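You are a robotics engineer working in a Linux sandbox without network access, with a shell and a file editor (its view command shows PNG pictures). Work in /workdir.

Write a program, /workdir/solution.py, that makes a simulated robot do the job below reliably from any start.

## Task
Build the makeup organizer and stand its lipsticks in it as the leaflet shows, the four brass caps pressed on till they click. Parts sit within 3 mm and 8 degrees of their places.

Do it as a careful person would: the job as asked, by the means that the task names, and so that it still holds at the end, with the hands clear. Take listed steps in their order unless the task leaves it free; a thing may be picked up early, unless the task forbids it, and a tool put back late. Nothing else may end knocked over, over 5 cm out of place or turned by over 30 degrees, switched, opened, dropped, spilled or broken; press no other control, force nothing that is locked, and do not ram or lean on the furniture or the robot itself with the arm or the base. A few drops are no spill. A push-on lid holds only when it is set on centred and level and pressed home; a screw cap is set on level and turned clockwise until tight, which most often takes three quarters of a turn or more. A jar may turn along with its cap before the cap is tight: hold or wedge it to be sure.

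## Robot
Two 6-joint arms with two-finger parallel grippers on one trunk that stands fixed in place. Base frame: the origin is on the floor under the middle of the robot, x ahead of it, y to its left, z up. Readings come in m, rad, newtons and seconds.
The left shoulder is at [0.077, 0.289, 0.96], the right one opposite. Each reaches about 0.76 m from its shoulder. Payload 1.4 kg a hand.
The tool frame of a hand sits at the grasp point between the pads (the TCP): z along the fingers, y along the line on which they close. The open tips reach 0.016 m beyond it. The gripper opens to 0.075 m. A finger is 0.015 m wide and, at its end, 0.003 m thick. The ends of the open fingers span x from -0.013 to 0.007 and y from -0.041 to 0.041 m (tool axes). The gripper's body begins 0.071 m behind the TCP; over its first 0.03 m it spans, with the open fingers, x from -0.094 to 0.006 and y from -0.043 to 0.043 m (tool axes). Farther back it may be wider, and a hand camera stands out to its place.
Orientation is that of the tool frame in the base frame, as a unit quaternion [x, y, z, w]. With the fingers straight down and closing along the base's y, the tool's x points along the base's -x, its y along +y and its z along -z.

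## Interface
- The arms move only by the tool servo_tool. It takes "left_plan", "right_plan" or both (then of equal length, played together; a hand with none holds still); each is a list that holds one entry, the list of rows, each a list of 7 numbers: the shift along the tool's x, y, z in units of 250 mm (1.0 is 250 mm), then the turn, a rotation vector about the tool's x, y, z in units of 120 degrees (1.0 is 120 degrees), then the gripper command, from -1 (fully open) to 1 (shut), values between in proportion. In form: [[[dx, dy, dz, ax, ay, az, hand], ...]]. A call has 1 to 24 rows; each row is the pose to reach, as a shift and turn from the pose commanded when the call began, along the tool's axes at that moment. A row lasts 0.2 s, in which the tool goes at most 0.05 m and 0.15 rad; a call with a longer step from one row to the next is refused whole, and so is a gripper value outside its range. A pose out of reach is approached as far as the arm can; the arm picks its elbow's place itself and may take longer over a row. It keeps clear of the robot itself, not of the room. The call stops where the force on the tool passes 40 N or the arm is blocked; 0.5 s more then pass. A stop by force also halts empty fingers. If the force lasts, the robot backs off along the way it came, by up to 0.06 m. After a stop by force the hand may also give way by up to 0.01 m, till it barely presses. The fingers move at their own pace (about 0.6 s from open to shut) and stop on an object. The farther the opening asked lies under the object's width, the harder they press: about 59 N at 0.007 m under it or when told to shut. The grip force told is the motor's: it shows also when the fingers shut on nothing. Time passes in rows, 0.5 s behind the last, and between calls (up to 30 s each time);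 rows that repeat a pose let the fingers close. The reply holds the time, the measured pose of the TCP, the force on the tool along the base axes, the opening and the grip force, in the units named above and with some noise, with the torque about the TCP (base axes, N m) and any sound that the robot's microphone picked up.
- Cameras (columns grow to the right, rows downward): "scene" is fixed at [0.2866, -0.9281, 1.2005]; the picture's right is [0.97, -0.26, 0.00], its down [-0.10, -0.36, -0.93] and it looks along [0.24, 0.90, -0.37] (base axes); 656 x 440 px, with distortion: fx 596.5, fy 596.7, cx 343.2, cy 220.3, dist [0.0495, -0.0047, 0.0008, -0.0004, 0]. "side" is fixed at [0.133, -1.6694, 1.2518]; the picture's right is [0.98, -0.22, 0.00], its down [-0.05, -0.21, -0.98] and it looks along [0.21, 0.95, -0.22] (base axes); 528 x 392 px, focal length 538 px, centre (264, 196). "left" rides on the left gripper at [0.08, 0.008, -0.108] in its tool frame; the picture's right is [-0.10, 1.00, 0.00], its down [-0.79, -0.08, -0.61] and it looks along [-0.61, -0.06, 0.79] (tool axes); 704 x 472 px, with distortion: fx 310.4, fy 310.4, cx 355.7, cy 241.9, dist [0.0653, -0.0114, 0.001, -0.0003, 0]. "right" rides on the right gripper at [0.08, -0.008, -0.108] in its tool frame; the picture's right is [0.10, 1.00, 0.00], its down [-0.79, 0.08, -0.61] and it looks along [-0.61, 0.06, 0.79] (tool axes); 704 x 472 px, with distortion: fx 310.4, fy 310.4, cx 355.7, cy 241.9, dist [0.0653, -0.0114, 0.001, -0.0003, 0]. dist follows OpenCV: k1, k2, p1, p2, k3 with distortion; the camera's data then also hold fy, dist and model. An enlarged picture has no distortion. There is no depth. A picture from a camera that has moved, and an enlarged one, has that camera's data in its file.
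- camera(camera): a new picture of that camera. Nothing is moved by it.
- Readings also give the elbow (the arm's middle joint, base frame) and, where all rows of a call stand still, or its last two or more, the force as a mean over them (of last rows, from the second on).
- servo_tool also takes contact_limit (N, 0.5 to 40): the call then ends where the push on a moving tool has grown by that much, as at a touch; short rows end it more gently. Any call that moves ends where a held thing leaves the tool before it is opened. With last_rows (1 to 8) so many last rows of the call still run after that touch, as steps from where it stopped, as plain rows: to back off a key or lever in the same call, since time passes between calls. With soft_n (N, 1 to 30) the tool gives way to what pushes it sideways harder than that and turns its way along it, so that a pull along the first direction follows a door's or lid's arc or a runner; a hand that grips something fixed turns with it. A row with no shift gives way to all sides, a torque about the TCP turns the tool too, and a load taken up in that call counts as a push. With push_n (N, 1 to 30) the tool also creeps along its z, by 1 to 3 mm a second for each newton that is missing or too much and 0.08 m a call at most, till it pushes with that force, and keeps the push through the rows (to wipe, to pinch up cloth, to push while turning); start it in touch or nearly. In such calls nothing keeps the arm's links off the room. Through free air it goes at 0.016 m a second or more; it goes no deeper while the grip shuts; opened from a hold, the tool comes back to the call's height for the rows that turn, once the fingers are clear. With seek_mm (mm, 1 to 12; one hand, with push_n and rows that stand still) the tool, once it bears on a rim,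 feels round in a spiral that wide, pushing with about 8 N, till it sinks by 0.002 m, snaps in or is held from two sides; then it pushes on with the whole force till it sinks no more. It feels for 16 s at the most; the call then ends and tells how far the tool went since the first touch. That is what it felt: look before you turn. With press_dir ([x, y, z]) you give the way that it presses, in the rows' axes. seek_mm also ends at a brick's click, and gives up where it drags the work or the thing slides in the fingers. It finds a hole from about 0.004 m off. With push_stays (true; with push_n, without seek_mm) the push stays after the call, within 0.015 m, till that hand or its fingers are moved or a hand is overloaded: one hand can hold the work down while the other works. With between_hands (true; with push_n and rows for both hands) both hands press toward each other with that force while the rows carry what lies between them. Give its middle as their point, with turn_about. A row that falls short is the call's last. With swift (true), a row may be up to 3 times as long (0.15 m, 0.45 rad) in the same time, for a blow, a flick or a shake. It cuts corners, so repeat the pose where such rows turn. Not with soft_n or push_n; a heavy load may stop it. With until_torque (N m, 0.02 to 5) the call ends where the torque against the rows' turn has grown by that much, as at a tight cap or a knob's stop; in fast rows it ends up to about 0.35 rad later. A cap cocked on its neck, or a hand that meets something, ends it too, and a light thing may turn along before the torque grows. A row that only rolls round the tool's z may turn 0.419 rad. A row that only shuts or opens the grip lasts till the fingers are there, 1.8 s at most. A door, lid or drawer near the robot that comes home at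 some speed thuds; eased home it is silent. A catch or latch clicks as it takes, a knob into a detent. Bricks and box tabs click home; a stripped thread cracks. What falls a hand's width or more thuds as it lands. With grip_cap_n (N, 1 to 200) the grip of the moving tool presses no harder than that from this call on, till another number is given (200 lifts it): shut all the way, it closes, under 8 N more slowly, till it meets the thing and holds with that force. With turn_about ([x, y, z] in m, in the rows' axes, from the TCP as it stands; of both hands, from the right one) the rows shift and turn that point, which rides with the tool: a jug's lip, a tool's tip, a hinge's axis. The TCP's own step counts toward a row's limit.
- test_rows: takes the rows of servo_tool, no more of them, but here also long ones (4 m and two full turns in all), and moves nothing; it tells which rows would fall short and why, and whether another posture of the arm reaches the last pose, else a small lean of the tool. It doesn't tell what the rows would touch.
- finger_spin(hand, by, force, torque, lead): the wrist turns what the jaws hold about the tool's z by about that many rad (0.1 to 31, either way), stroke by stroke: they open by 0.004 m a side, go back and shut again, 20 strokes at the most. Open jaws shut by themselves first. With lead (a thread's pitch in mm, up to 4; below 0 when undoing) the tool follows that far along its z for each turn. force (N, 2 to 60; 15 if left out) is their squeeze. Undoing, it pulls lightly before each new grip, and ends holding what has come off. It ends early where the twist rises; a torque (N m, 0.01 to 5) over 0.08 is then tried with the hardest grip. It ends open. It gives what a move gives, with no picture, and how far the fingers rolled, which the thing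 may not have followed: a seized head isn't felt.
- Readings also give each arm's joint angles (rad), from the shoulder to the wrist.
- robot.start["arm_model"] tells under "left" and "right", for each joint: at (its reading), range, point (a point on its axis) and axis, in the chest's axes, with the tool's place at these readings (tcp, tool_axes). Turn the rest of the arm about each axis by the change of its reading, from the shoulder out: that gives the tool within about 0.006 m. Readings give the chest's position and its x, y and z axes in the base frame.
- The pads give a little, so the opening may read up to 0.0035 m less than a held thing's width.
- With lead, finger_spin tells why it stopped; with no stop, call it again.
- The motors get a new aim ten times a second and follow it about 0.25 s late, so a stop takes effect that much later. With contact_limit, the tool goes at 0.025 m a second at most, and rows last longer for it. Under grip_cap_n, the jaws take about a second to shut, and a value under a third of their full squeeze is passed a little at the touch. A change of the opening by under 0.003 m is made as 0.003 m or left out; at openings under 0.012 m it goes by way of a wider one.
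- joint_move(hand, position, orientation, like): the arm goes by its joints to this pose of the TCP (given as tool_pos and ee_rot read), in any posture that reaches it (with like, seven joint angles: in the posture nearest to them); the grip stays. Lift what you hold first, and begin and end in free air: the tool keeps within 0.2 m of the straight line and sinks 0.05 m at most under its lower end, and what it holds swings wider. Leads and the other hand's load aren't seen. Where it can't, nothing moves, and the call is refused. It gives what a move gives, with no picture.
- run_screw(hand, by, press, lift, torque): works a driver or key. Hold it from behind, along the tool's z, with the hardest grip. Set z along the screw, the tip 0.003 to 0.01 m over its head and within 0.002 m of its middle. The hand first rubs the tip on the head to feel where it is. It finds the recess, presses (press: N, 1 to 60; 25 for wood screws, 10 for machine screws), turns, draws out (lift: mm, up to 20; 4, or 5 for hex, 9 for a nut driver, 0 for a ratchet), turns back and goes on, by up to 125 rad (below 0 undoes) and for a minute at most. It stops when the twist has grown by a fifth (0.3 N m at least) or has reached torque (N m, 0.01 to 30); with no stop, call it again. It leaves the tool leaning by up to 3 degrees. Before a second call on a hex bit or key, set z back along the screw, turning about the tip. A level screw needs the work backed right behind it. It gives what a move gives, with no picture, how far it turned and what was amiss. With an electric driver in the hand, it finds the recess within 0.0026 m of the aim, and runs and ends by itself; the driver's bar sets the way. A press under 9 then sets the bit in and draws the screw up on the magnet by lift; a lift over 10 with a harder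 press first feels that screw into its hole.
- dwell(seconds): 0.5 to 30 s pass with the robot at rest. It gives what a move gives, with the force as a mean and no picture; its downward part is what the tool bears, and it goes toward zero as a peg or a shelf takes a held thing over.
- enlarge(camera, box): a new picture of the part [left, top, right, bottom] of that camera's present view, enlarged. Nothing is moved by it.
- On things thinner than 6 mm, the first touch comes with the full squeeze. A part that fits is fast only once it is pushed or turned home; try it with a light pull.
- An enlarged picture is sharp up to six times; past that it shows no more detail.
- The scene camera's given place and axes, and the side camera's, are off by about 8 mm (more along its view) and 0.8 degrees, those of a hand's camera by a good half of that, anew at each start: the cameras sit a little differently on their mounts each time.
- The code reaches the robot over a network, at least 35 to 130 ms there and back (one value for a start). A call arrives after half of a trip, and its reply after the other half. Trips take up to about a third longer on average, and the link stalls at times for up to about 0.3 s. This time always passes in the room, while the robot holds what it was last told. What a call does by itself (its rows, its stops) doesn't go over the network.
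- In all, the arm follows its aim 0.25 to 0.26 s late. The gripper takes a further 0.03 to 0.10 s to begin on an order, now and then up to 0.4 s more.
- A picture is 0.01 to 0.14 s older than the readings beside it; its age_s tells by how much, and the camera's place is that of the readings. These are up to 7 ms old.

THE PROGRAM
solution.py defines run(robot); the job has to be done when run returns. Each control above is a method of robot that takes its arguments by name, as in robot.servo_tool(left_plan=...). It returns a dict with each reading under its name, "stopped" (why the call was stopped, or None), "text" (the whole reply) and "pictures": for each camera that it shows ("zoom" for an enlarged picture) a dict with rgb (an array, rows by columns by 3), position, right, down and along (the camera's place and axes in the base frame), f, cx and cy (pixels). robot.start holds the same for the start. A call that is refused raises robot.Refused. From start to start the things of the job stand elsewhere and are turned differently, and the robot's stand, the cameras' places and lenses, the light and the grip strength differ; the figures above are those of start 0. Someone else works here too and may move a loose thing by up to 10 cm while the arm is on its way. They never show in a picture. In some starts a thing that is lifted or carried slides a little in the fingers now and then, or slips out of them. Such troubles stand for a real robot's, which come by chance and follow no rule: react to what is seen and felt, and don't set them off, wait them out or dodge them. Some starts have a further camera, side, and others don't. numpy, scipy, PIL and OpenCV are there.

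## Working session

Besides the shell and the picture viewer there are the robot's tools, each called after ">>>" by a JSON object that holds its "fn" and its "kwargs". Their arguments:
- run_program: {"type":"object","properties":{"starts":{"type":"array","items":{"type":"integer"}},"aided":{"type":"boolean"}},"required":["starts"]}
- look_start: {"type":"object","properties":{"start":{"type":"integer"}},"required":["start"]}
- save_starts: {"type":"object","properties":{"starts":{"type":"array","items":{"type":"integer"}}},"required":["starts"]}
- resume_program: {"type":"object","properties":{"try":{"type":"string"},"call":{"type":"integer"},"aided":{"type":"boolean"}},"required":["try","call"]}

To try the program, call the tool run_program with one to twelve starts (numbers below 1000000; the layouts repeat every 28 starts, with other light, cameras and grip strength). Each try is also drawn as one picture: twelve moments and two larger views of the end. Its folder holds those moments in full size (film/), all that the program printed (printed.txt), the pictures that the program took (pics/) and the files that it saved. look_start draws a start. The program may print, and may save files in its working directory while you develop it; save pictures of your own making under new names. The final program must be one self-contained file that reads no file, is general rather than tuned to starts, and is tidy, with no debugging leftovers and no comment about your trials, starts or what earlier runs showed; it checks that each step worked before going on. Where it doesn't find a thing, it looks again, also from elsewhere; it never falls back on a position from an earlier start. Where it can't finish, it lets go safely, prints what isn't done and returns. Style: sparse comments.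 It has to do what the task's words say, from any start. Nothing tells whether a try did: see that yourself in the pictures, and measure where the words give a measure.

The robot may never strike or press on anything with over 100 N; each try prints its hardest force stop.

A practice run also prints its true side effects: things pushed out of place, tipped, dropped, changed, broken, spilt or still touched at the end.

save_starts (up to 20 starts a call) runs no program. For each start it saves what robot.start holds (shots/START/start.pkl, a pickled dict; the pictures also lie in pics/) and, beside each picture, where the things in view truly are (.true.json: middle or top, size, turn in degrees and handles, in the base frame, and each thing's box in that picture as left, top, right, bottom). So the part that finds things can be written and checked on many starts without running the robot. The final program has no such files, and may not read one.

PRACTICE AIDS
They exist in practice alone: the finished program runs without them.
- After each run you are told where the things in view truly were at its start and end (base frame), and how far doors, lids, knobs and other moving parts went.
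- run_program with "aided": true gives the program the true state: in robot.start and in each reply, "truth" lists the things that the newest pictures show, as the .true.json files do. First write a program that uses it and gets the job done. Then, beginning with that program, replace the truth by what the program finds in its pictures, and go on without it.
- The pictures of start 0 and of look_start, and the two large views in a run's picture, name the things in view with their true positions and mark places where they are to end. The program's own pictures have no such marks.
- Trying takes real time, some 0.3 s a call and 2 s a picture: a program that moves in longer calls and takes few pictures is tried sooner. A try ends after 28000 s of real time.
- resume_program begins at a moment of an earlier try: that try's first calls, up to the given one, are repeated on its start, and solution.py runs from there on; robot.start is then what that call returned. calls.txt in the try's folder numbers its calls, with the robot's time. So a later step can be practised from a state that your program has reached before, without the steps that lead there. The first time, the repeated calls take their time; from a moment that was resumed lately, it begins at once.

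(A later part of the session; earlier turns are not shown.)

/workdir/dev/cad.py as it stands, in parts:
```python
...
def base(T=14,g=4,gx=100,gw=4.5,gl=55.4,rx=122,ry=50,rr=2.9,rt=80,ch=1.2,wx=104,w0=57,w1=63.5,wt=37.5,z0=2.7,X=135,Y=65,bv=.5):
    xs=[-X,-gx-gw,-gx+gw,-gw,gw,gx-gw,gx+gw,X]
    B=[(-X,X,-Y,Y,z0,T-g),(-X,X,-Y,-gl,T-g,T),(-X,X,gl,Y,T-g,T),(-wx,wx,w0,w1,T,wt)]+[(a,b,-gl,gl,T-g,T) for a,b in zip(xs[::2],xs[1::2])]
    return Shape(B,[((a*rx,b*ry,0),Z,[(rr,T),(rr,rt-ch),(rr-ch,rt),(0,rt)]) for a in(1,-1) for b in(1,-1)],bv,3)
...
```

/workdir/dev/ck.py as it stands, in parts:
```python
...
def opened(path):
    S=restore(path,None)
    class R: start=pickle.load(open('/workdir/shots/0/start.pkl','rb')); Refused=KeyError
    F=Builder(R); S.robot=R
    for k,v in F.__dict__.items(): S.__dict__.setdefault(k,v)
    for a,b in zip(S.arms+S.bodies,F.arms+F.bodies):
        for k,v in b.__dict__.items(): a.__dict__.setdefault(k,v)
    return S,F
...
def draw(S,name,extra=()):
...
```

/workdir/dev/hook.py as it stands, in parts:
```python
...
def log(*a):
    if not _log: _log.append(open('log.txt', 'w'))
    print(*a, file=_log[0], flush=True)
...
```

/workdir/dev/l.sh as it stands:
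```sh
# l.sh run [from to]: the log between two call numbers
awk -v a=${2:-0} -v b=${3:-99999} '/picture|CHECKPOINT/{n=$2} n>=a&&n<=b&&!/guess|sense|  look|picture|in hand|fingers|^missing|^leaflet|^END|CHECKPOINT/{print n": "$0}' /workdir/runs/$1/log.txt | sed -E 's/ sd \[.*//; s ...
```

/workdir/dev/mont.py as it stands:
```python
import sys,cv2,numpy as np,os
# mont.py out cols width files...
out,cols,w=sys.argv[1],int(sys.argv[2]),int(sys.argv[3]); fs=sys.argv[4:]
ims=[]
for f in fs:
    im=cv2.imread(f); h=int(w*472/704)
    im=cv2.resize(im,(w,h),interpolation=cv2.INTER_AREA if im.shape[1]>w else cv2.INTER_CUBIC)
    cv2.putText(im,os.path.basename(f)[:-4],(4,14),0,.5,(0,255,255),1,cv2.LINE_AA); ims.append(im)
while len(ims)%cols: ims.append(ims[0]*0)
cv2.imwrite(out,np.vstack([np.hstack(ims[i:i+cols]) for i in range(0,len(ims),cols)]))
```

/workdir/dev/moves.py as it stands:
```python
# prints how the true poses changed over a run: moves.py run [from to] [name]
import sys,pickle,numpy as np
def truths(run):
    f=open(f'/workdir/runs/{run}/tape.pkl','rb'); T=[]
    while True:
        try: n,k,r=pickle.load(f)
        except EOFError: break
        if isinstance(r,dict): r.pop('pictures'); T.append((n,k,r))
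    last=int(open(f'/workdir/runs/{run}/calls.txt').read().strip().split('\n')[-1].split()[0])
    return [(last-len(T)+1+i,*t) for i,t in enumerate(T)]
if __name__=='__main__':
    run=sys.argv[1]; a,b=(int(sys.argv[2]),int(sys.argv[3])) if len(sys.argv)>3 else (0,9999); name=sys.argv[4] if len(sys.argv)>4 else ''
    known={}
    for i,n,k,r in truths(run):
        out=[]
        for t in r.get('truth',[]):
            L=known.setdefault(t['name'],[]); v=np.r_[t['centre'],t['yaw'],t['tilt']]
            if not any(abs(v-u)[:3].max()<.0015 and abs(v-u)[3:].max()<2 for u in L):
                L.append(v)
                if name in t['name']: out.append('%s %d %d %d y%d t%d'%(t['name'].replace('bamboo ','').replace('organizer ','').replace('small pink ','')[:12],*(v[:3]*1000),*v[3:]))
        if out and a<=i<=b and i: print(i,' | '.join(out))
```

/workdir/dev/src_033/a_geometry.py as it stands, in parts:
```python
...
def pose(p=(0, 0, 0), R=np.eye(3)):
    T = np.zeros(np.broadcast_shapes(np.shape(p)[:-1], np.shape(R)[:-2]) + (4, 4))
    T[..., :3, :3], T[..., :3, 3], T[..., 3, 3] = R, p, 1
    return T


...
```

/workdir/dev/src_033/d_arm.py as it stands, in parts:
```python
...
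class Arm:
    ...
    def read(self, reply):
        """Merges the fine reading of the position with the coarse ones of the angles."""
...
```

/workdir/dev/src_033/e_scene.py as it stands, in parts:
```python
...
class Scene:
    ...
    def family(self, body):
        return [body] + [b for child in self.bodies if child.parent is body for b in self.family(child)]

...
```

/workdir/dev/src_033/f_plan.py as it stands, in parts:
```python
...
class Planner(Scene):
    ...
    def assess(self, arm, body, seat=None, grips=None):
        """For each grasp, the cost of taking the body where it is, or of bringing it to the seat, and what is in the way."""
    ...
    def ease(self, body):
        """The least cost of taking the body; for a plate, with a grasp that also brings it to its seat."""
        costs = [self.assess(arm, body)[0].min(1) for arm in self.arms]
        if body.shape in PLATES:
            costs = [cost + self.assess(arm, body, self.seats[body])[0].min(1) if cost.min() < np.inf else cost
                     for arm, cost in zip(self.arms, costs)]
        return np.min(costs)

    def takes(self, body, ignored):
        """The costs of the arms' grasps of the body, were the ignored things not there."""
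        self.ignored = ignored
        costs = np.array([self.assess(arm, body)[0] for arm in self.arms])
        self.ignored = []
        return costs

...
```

```bash
cd /workdir; sh dev/l.sh 033_start159 363 434 | cut -c1-170 | grep -v drive | head -70; echo; sh dev/l.sh 033_start161 623 650 | cut -c1-200 | head -40; python dev/moves.py 033_start161 620 650 cup | cut -c1-200| head; grep -n "out of reach" runs/033_start159/calls.txt | head -3 | cut -c1-400
```

```text
363: plan drawer left row 22 tilt 10 skew 0 0 cost 0.3 0.4 0.7 seat []
363: missed drawer 1
368: missed drawer 0
369: TROUBLE the drawer is not where it was 
371: plan drawer left row 99 tilt 10 skew 0 0 cost 0.3 0.4 0.7 seat []
373: faint drawer
375: took drawer miss 3.0 gap 2.3 60.0
391: watch [ -2.3 -1.9 130.0 -0.1 0.0 0.0]
392: cross side True
392: scene [ -3.3 -1.0 115.6 -0.1 179.7 -0.8 ]
392: faint deck
405: watch [-20.3 5.7 139.8 -3.7 -20.7 -0.9]
407: scene [-20.3 5.7 139.8 -3.7 -20.7 -0.9]
407: TROUBLE the left arm was stopped: out of reach 
412: TROUBLE out of the left arm's reach 
414: TROUBLE out of the left arm's reach 
416: TROUBLE out of the left arm's reach 
418: TROUBLE out of the left arm's reach 
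420: caught 2 [-0.5 -1.4 1.1 -0.2 0.0 -0.0]
427: plan drawer left row 100 tilt 20 skew 0 0 cost 0.4 0.4 0.8 seat []
427: refit drawer
427: refit wall rack
427: refit short divider
427: refit short divider
427: refit cup
427: refit purple lipstick
427: refit orange lipstick
432: TROUBLE the drawer has moved 

623: placed short divider [-0.2 0.0 0.1 -0.0 1. 0.2]
623: plan cup right row 11 tilt 54 skew 0 0 cost 1.0 0.7 1.7 seat []
628: took cup miss 0.7 gap 49.0 16.2
635: EVENT 636 996.4 stopped in row 5 (right hand): the held thing left the tool; the commanded pose is now the measured one | None
635: TROUBLE the right arm was stopped: stopped in row 5 (right hand): the held thing left the tool; the commanded pose is now the measured one 
634 green brush  671 -535 804 y133 t0
636 green brush  664 -615 765 y174 t90
```

```bash
cd /workdir; cat > /tmp/a.py <<'EOF'
exec(open('/workdir/dev/ck.py').read())
S,F=opened(max(glob.glob('/workdir/runs/033_start153/ck*.pkl'),key=lambda p:int(p.split('ck')[-1][:-4])))
draw(S,'/tmp/d.png')
for b in S.caps: print(b.pose()[:3,3], b.parent and b.parent.name, S.ease(b), [S.assess(a,b,S.seats[b])[0].min() for a in S.arms])
for b in S.caps:
    if b.parent is None:
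        print([S.takes(b,ig).min() for ig in ([],S.family(S.base),S.bodies)])
print(S.base.pose()[:3,3])
EOF
python /tmp/a.py; sh dev/l.sh 033_start153 0 143 | grep -E "site|plan|missing" | cut -c1-200; cat dev/pic.py | head -20
```

```text
[0.26 0.   0.74] None inf [np.float64(1.0926255720344438), np.float64(0.5103644678522774)]
[ 0.28 -0.02  0.81] base 0.4272801237718685 [np.float64(0.4744847949027344), np.float64(0.5189472860350384)]
[ 0.46 -0.13  0.74] None inf [np.float64(0.8984041223632238), np.float64(0.662150718004327)]
[0.32 0.07 0.81] base 0.4231322374379467 [np.float64(0.48572649596244083), np.float64(0.48712211128833727)]
[np.float64(inf), np.float64(0.5153555173453441), np.float64(0.5153555173453441)]
[np.float64(inf), np.float64(0.41338924233750796), np.float64(0.41338924233750796)]
[ 0.41 -0.03  0.74]
22: site: stay 192.7 best 32.9 ideal 32.1 left base [ 0.4 -0.0] 170 ['orange lipstick', 'cap']
22: plan orange lipstick left row 4 tilt 10 skew 0 0 cost 0.2 0.2 7.0 park [0.4 0.2] 0 []
29: site: stay 193.6 best 35.2 ideal 33.3 left base [ 0.4 -0.0] 160 ['drawer', 'purple lipstick', 'orange lipstick', 'cap', 'purple lipstick']
29: plan orange lipstick right row 4 tilt 10 skew 0 0 cost 0.2 0.2 7.0 park [ 0.3 -0.5] 0 []
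50: site: stay 194.1 best 32.9 ideal 32.1 left base [ 0.4 -0.0] 160 ['drawer', 'purple lipstick', 'cap']
50: plan drawer left row 149 tilt 10 skew 0 0 cost 0.3 0.3 7.4 park [0.4 0.5] 90 []
76: site: stay 195.5 best 31.7 ideal 30.9 left base [ 0.4 -0.0] 160 ['purple lipstick', 'cap']
76: plan purple lipstick left row 5 tilt 20 skew 0 0 cost 0.2 0.2 6.9 park [0.4 0.2] 0 []
78: site: stay 189.2 best 31.5 ideal 30.8 left base [ 0.4 -0.0] 160 ['purple lipstick', 'cap']
78: plan cap right row 5 tilt 20 skew 0 0 cost 0.5 0.4 4.4 park [ 0.3 -0.6] 0 []
100: site: stay 190.2 best 30.3 ideal 29.6 left base [ 0.4 -0.0] 160 ['purple lipstick']
100: plan purple lipstick left row 4 tilt 10 skew 0 0 cost 0.2 0.2 6.8 park [0.4 0.2] 0 []
127: site: stay 191.7 best 28.9 ideal 28.4 left base [ 0.4 -0.0] 160 []
143: site: stay 26.3 best 26.3 ideal 26.3
143: plan wall right row 4 tilt 10 skew 0 0 cost 1.9 0.2 2.1 seat []
# pic.py run n... : raw pictures to /tmp/pN.png
import sys,pickle,cv2
f=open(f'/workdir/runs/{sys.argv[1]}/tape.pkl','rb'); i=-1; want=list(map(int,sys.argv[2:]))
while i<max(want):
    name,kw,r=pickle.load(f)
    if isinstance(r,str): continue
    i+=1
    if i in want: cv2.imwrite(f'/tmp/p{i}.png',cv2.imdecode(list(r['pictures'].values())[0]['rgb'],1)[...,::-1])
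```

View /tmp/d.png

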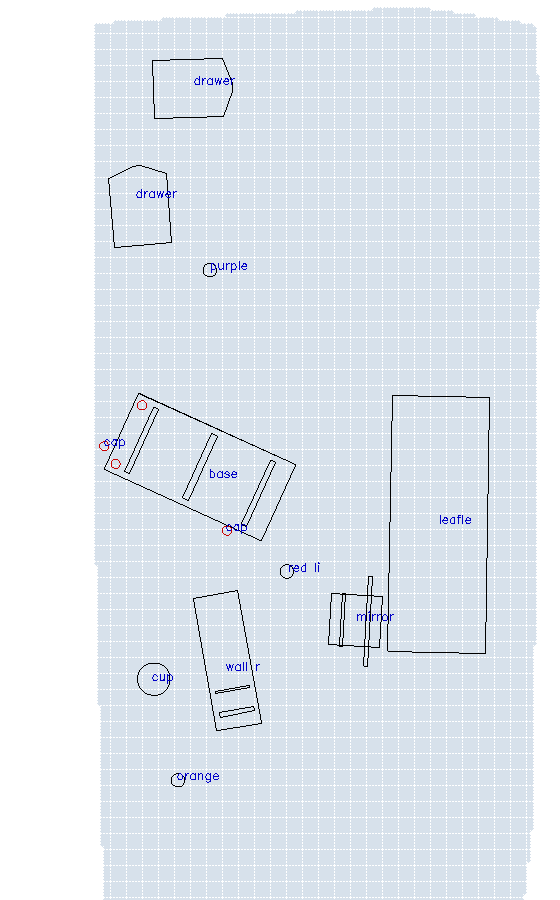

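```bash
cd /workdir; for f in runs/0*/log.txt; do grep -B400 -m1 -E "EVENT.*held thing left|slipped out" $f 2>/dev/null | grep -qE "held thing left|slipped out" && { echo $f; grep -E "^took|EVENT.*held thing|slipped out" $f | grep -B1 -E "held thing|slipped" | cut -c1-90; }; done 2>/dev/null | head -70; ls runs | wc -l; grep -l "held thing left" runs/*/calls.txt runs/*/printed.txt 2>/dev/null | head; for s in 150 163 154; do echo == $s; sh dev/l.sh 033_start$s | grep -E "inspected drawer|push |placed" | cut -c1-90 | awk '/drawer/{f=1} f' | tail -28; done
```

```text
runs/021_start17/log.txt
took mirror miss 2.0 gap 4.5 52.3
EVENT 748 1409.5 stopped in row 4 (right hand): the held thing left the tool; the commande
runs/029_start1/log.txt
took deck miss 0.9 gap 6.7 50.8
EVENT 206 371.4 stopped in row 4 (left hand): the held thing left the tool; the commanded 
runs/029_start6/log.txt
took deck miss 1.1 gap 3.6 56.5
EVENT 321 582.0 stopped in row 5 (left hand): the held thing left the tool; the commanded 
runs/032_start114/log.txt
took drawer miss 1.4 gap 2.4 58.2
EVENT 533 965.6 stopped in row 8 (left hand): the held thing left the tool; the commanded 
runs/033_start161/log.txt
took cup miss 0.7 gap 49.0 16.2
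EVENT 636 996.4 stopped in row 5 (right hand): the held thing left the tool; the commanded
101
runs/021_start17/printed.txt
runs/029_start1/printed.txt
runs/029_start6/printed.txt
runs/032_start114/printed.txt
runs/033_start161/printed.txt
== 150
392: placed drawer [ 0.5 0.6 -0.0 0.1 -0.0 0.2]
409: placed cap [ 0. -0. 0.0 -0.0 0.0 0. ]
444: placed orange lipstick [ 2.8 -1.1 0.2 0.3 -0.0 0. ]
475: placed drawer [-1.1 -0.8 53.6 0.8 -0.1 -0.1]
475: push left tilt 42 cost 1.7 []
488: inspected drawer 1 False [-0.3 -1.2 8.2 -0.1 -1.7 0.0] [0.2 0.2 0.1 0.1 0.1 0.3]
488: push left tilt 42 cost 0.9 []
499: inspected drawer 1 True [-0.1 -1.2 0.5 -0.0 -0. 0. ] [0.2 0.2 0.1 0.1 0.1 0.3]
521: placed drawer [-0.6 -1.6 -0.0 0.0 -0.2 -0.8 ]
555: placed drawer [-0.9 -0.5 57.5 -0.9 -0.0 0.2]
555: push left tilt 42 cost 2.8 []
568: inspected drawer 1 False [-0.5 -1.2 10.1 -0.1 -1.9 0.0] [0.3 0.2 0.1 0.1 0.1 0.3]
568: push left tilt 42 cost 1.0 []
583: inspected drawer 1 True [-0.0 -1.2 0.4 -0.0 -0.6 0.0] [0.2 0.2 0.1 0.1 0.1 0.3]
613: placed long divider [-0.0 -0.8 -0.0 -2.1 -0.2 0.0]
641: placed short divider [-0.1 0.1 0.2 -0.1 0.0 0.1]
672: placed short divider [-0.0 0.2 0.4 -0.3 0.1 0.0]
700: placed cup [-0.6 0.2 0.1 -0.1 -0.0 -0. ]
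735: placed mirror [-0.5 0.3 -0.0 0.1 0.0 0.3]
767: placed purple lipstick [ 1.0 -0.7 -0.0 0.0 0.0 -0. ]
767: push left tilt 47 cost 0.8 []
780: inspected drawer 1 True [-1.2 -1.2 0.8 -0.0 -1. 0. ] [0.3 0.2 0.1 0.1 0.1 0.3]
811: placed red lipstick [-1.4 -0.6 0.1 0.0 0.0 -0. ]
846: placed orange lipstick [-1.1 1. 0.0 0.0 0.0 -0. ]
846: push left tilt 47 cost 0.9 []
861: inspected drawer 1 True [-0.2 -1.2 0.2 -0.0 -1.0 0.0] [0.2 0.2 0.1 0.1 0.1 0.3]
886: inspected drawer 1 True [-0.6 -1.2 0.9 -0.1 -2.2 0.0] [0.3 0.2 0.1 0.1 0.1 0.3]
886: inspected drawer 1 True [-0.9 -1.2 0.5 -0.1 -0.2 0.0] [0.3 0.2 0.1 0.1 0.1 0.3]
== 163
353: inspected drawer 1 True [-0.1 -1.2 0.0 -0.0 -0.4 -0. ] [0.2 0.2 0.1 0.1 0.1 0.3]
372: placed purple lipstick [-0.6 0.2 0.1 -0.2 0.0 0. ]
424: placed drawer [-0.6 -1.8 64.0 1. -1.1 0.1]
424: push right tilt 35 cost 1.3 []
441: inspected drawer 1 False [ 0.5 -1.2 9.4 -0.1 1.8 -0.0] [0.3 0.2 0.1 0.1 0.1 0.3]
441: push right tilt 42 cost 0.9 []
459: inspected drawer 1 True [ 1.0 -1.2 0.8 -0.0 0.8 -0.0] [0.3 0.2 0.1 0.1 0.1 0.3]
515: placed long divider [-0.0 -0.1 0.0 0.3 -0.1 -0.1]
515: push left tilt 42 cost 0.7 []
531: inspected drawer 1 True [-1.6 -1.2 0.4 -0.1 -0.3 0.0] [0.3 0.2 0.1 0.1 0.1 0.3]
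567: placed short divider [-0.2 0.0 0.1 0.0 0.4 0.1]
616: placed short divider [-0.3 0.1 0.2 -0.1 0.0 0.1]
643: placed cup [-0.3 0.4 -0. -0.0 -0.2 -0. ]
643: push right tilt 42 cost 0.8 []
659: inspected drawer 1 True [ 1.0 -1.2 0.9 -0.1 0.2 -0.0] [0.3 0.2 0.1 0.1 0.1 0.3]
677: inspected drawer 1 True [-1.6 -1. 1.6 -0.7 1.1 -0.0] [0.3 0.3 0.2 0.1 0.2 0.2]
677: inspected drawer 1 True [ 1.8 -1.2 0.8 -0.4 -0.8 -0.0] [0.3 0.3 0.2 0.2 0.2 0.3]
713: placed mirror [ 0.0 0.1 0.2 -0.3 0.2 0.1]
746: placed purple lipstick [-0.4 1.0 0.1 -0.0 0. 0. ]
746: push right tilt 47 cost 0.6 []
760: inspected drawer 1 True [-0.4 -1.2 -0.9 -0.0 1.5 0.0] [0.2 0.2 0.1 0.1 0.1 0.2]
760: push right tilt 47 cost 0.6 []
777: inspected drawer 1 True [ 0.3 -1.2 -0.8 -0.0 0.2 0.0] [0.2 0.2 0.1 0.1 0.1 0.3 ]
804: placed orange lipstick [ 0.1 1.1 0.0 0.0 0.0 -0. ]
835: placed red lipstick [-1.2 1.9 -0.1 0.0 -0.0 0. ]
865: placed red lipstick [-0.9 0.0 0.1 0.0 0.0 -0. ]
886: inspected drawer 1 True [-0.4 -1.1 -0.5 -0.1 2.4 0.1] [0.2 0.2 0.1 0.1 0.1 0.2]
886: inspected drawer 1 True [ 0.4 -1.2 -0.2 -0.1 -0.1 0.0] [0.2 0.2 0.1 0.1 0.1 0.3 ]
== 154
373: placed drawer [-0.2 -0.7 57.5 -0.7 1.1 -1.1]
373: push left tilt 15 cost 3.5 []
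388: inspected drawer 1 True [-0.1 -1.2 0.6 -0.0 0.6 -0.0] [0.2 0.2 0.1 0.1 0.1 0.3 ]
420: placed drawer [ 0.9 -0.1 56.1 -1.4 0.4 0.5]
420: push right tilt 42 cost 3.2 []
435: inspected drawer 1 False [ 0.2 -1.1 1.8 0. 0.9 -0.0] [0.3 0.2 0.1 0.1 0.1 0.3]
435: push left tilt 42 cost 1.0 []
450: inspected drawer 1 True [-1.4 -1.2 0.9 -0.0 -0.3 0.0] [0.2 0.2 0.1 0.1 0.1 0.3]
450: push left tilt 35 cost 1.1 []
463: inspected drawer 1 True [-0.2 -1.2 1.0 -0.0 0.7 -0. ] [0.2 0.2 0.1 0.1 0.1 0.3]
495: placed long divider [ 0.1 -0.7 -0.2 -2.2 -0.1 -0.0]
527: placed short divider [ 0.1 0.1 0.2 -0.1 0.3 0.6]
556: placed short divider [-0.8 -0.0 0.0 -0.0 0.1 0.8]
588: placed cup [-0.4 0.2 0.0 -0.1 -0.7 -0. ]
622: placed mirror [-0.5 -3.7 -6.4 0.2 -3.6 3.2]
622: push left tilt 47 cost 1.0 []
638: inspected drawer 1 True [-0.9 -1.2 0.4 -0.0 -0.5 0.0] [0.2 0.2 0.1 0.1 0.1 0.3 ]
691: placed mirror [ 1. 0.5 -6.2 0.2 2.5 -0.1]
720: placed mirror [ 2.2 0.5 -5.8 0.1 2.7 0.1]
751: placed mirror [ 0.1 -0.0 -0.0 -0.1 0.1 0.0]
783: placed purple lipstick [ 0.0 0.2 0.2 -0.1 0.0 0. ]
783: push left tilt 47 cost 1.1 []
794: inspected drawer 1 True [-0.3 -1.2 -0.1 -0.0 -0.0 0.0] [0.2 0.2 0.1 0.1 0.1 0.3]
824: placed red lipstick [-1.3 0.2 0.2 -0.0 0.0 0. ]
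856: placed orange lipstick [-0.5 0.3 0.1 -0.0 0.0 0. ]
858: inspected drawer 1 True [-2.9 -0.1 1.9 -0.9 1.7 0.0] [0.2 0.2 0.1 0.1 0.1 0.3]
858: inspected drawer 1 True [-0.0 -1.2 0.1 -0.1 -0.9 0.0] [0.2 0.2 0.1 0.1 0.1 0.3 ]
```

```bash
cd /workdir; grep -nE "sense drawer|guess drawer" runs/033_start159/log.txt | tail -22 | cut -c1-120; python dev/mont.py /tmp/m.png 2 700 runs/033_start159/o370.jpg runs/033_start159/o373.jpg runs/033_start159/o374.jpg runs/033_start159/o392.jpg 2>&1 | tail -1; ls runs/033_start159/o3[6-9]*.jpg | tr '\n' ' ' | sed 's/runs.033_start159.//g'; python dev/moves.py 033_start159 355 380 drawer | head -12; python - <<'EOF'
import re,glob
# sense of each drawer/deck/base at the time of the first take
for f in sorted(glob.glob('/workdir/runs/03[23]*/log.txt')):
    L=[l for l in open(f) if 'sense' in l]
    print(f[-16:-8],' '.join(l.split()[1][:2]+l.split()[-1] for l in L)[:230])
EOF
```

```text
54:   sense drawer [123.  88.] 92
55:   sense drawer [133.  99.] 57
73:   sense drawer [65. 48.] 74
460:   guess drawer 0.92 [0.54 0.26] 112 True 0.72 319 108
461:   guess drawer 0.86 [0.53 0.25] -111 False 0.17 343 -62
462:   guess drawer 0.85 [0.53 0.25] -59 True 0.66 353 100
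463:   guess drawer 0.83 [0.54 0.25] 72 False 0.21 329 -51
464:   sense drawer [105. 138.] -33
468:   sense drawer [126. 122.] 36
472:   sense drawer [56. 85.] 7
477:   sense drawer [105. 103.] 9
481:   sense drawer [110. 111.] 8
484:   sense drawer [91. 89.] 10
488:   sense drawer [ 80. 106.] -16
494:   sense drawer [104. 101.] 19
504:   sense drawer [140. 139.] 19
510:   sense drawer [140. 138.] 21
516:   sense drawer [139. 139.] 21
522:   sense drawer [139. 138.] 22
528:   sense drawer [140. 139.] 23
547:   sense drawer [110. 129.] 5
550:   sense drawer [ 98. 108.] -6
AttributeError: 'NoneType' object has no attribute 'shape'
o368.jpg o369.jpg o371.jpg o373.jpg o375.jpg o386.jpg o389.jpg o391.jpg o392.jpg 362 drawer 523 275 763 y-71 t0
363 drawer 542 277 763 y-71 t0
start112 ba61 de100 dr14 dr12 dr12 dr2 dr19 dr-7 dr43 dr52 dr41 dr62 dr88
start113 ba36 de155 dr46 ba124 dr90 dr19 dr26 dr45 dr70
start114 ba35 de59 dr-45 ba161 de337 dr45 dr11 dr94 dr-9 dr46 dr80 dr-15 dr21 dr14 dr-8 dr-29 dr50 dr85
start115 ba83 de112 dr-38 dr81 dr21 dr39 dr59 dr80
start116 ba32 de90 dr-36 dr1 ba139 dr38 dr38 dr-9 dr84 dr-3 dr5 dr28 dr29 dr29 dr66
start117 ba72 de86 dr35 dr30 dr71 dr41 dr46 dr92
start118 dr15 ba92 de325 dr-4 dr32 dr66 dr-37 dr45 dr45 dr65
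start119 ba72 de130 dr-45 dr55 dr20 dr104 dr42 dr49 dr49 dr75
start120 de51 de323 ba58 ba63 dr45 dr-19 dr53 dr60 dr77 dr93
start121 ba57 de86 dr48 dr-45 ba178 dr93 dr82 de249
start124 ba99 de195 dr5 dr55 dr-46 dr55 dr84 dr55 dr85
start134 ba70 de39 dr-2 dr2 de244 dr4 dr-40 dr28 dr62 dr58 dr95
start150 dr9 dr1 ba106 de262 dr19 dr44 dr40 dr46 dr39 dr44 dr49 dr59 dr56 dr60 dr91 dr69
start151 ba-97 de23 de313 dr23 dr55 dr42 dr92 dr64
start153 de113 dr-2 dr2 ba52 dr38 ba128 dr14 dr18 dr77 dr24 dr25 dr37 dr38 dr48 dr54 dr53 dr69
start154 de116 dr-42 dr41 dr42 ba87 dr88 dr70
start155 dr42 dr8 dr46 ba90 de259 dr82 dr48 dr58 dr61 dr-42 dr40 dr49 dr48 dr50 dr42 dr83
start156 ba-27 dr-46 dr28 ba131 de187 dr41 dr87 dr66
start157 dr27 dr41 ba86 de223 dr78 dr63
start158 ba76 de97 dr50 dr94 dr21 dr40 dr40 dr40 dr43 dr43 dr35 dr39 dr37 dr31 dr39 dr54 dr99
start159 de56 dr50 dr-23 de300 dr51 ba123 dr57 dr24 dr92 dr57 dr74 dr-33 dr36 dr7 dr9 dr8 dr10 dr-16 dr19 dr19 dr21 dr21 dr22 dr23 dr5 dr-6
start160 de87 dr11 dr41 dr40 ba78 dr38 dr67 dr37 dr40 dr41 dr42 dr39 dr37 dr47 dr57 dr82
start161 ba31 de85 dr44 dr50 ba119 dr39 dr85 dr92
start163 ba43 de110 dr-21 dr19 ba170 dr23 dr23 dr25 dr61 dr65
```

```bash
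cd /workdir; python dev/mont.py /tmp/m.png 3 620 runs/033_start159/o371.jpg runs/033_start159/o373.jpg runs/033_start159/o375.jpg runs/033_start154/o622.jpg runs/033_start154/o691.jpg runs/033_start154/o751.jpg; sh dev/l.sh 033_start154 588 722 | grep -v drive | cut -c1-130 | head -60; python dev/moves.py 033_start154 585 755 mirror | grep -v rack | head -20; python dev/moves.py 021_start17 735 790 mirror | head;  python dev/moves.py 029_start1 195 230 deck | head -4;  python dev/moves.py 029_start6 310 340 deck | head -4; python dev/moves.py 032_start114 525 540 drawer | head -4
```

```text
588: placed cup [-0.4 0.2 0.0 -0.1 -0.7 -0. ]
588: plan mirror right row 28 tilt 61 skew -0 -0 cost 1.1 1.2 2.3 seat []
588: refit mirror
588: faint cup
590: refit mirror
590: faint cup
592: took mirror miss 1.0 gap 4.7 56.4
592: faint cup
598: faint cup
600: faint mirror
602: watch [-4.4 -2.5 23.0 -0.3 2.4 0.0]
603: cross scene True
603: scene [-5.6 -2.6 23.3 -0.4 2.0 -0.0]
603: faint mirror
605: watch [-4.3 -1.0 23.3 -0.2 2.6 -0.1]
606: cross scene True
606: scene [-4.2 -1.0 23.3 -0.2 2.7 -0.1]
606: passed 2 [ 5.4 -0.0 12.5 -0.0 -3.0 -0.0]
606: passed 0 [-1.7 -0.5 10.5 -0.2 -2.8 0.2]
606: passed 2 [-0.9 -1.0 4.5 0.0 -1.7 0.4]
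606: passed 2 [-0.9 -1.0 4.5 0.0 -1.7 0.4]
606: caught 2 [-0.0 -0.6 0.1 -0.0 -0.3 0.4]
606: refit mirror
606: faint cup
622: placed mirror [-0.5 -3.7 -6.4 0.2 -3.6 3.2]
622: push left tilt 47 cost 1.0 []
622: refit mirror rack
627: refit drawer
629: pushed [ 1.0 -3.6 1.6 0.0 -0.3 0.1]
629: pushed [ 3.2 -1.0 -3.3 -0.7 0.0 -0.5]
629: faint drawer
638: inspected drawer 1 True [-0.9 -1.2 0.4 -0.0 -0.5 0.0] [0.2 0.2 0.1 0.1 0.1 0.3 ]
638: plan mirror left row 10 tilt 51 skew 0 0 cost 0.7 0.9 1.7 seat []
638: faint deck
638: refit mirror
638: faint cup
641: faint cup
643: took mirror miss 0.8 gap 4.7 56.3
643: faint cup
650: faint cup
652: faint cup
654: watch [ 5.2 0.5 24.2 0.0 -3.0 0.1]
655: cross scene True
655: scene [ 4.8 0.6 25.2 0.0 -2.8 0.1 ]
655: passed 2 [ 5.3 0.2 10.3 0.1 -3.1 0.1]
655: passed 0 [-5.0 -1.6 7.9 -0.4 -2.3 0.2]
655: passed 2 [-4.9 -0.3 8.2 -0.0 -1.4 0.6]
655: caught 2 [-3.0 2.1 8.4 0.9 -0.3 -1.4]
655: faint cup
673: watch [ 5.5 0.5 26.0 0.2 -3.4 0.0]
674: cross scene True
674: fixed [ 4.0 0.5 27.2 0.2 -3.1 0.1]
674: refit mirror
676: cross right True
676: scene [ 3.4 1.9 34.8 0.8 -3.8 0.5]
676: passed 2 [ 5.1 0.4 11.4 0.1 -3.0 -0.0]
676: passed 0 [-1.8 1.1 9.3 0.0 -2.6 -0.0]
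676: passed 2 [-1.6 0.8 7.8 -0.0 -1.7 0.2]
676: passed 2 [-0.3 0.8 1.2 0.0 -0.2 -0.0]
676: passed 2 [-0.3 0.8 -0.2 0.1 -0.3 -0.0]
596 framed mirro 592 -248 800 y-105 t1
597 framed mirro 591 -248 827 y-105 t1
599 framed mirro 509 17 900 y-85 t1
601 framed mirro 507 21 890 y-85 t2
604 framed mirro 509 20 890 y-85 t3
607 framed mirro 511 20 893 y-85 t3
609 framed mirro 509 20 892 y-85 t3
610 framed mirro 510 19 886 y-85 t3
611 framed mirro 510 19 884 y-85 t3
612 framed mirro 510 14 881 y-85 t3
614 framed mirro 511 15 879 y-85 t2
616 framed mirro 510 15 874 y-85 t2
617 framed mirro 510 16 868 y-85 t0
649 framed mirro 510 18 893 y-84 t1
651 framed mirro 508 15 909 y-85 t1
653 framed mirro 510 17 901 y-85 t4
657 framed mirro 510 18 899 y-84 t4
659 framed mirro 510 17 891 y-84 t5
660 framed mirro 509 25 887 y-84 t4
662 framed mirro 509 23 885 y-84 t2
745 framed mirro 710 -289 800 y-121 t6
746 framed mirro 706 -288 823 y-121 t5
748 framed mirro 789 -269 751 y-121 t99
204 deck 609 419 776 y-88 t1
206 deck 604 418 755 y-90 t0
218 deck 602 416 778 y-90 t1
220 deck 470 62 851 y-89 t0
321 deck 632 273 755 y60 t0
338 deck 628 275 777 y60 t1
340 deck 580 101 914 y-11 t34
533 drawer 472 469 763 y152 t0
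```

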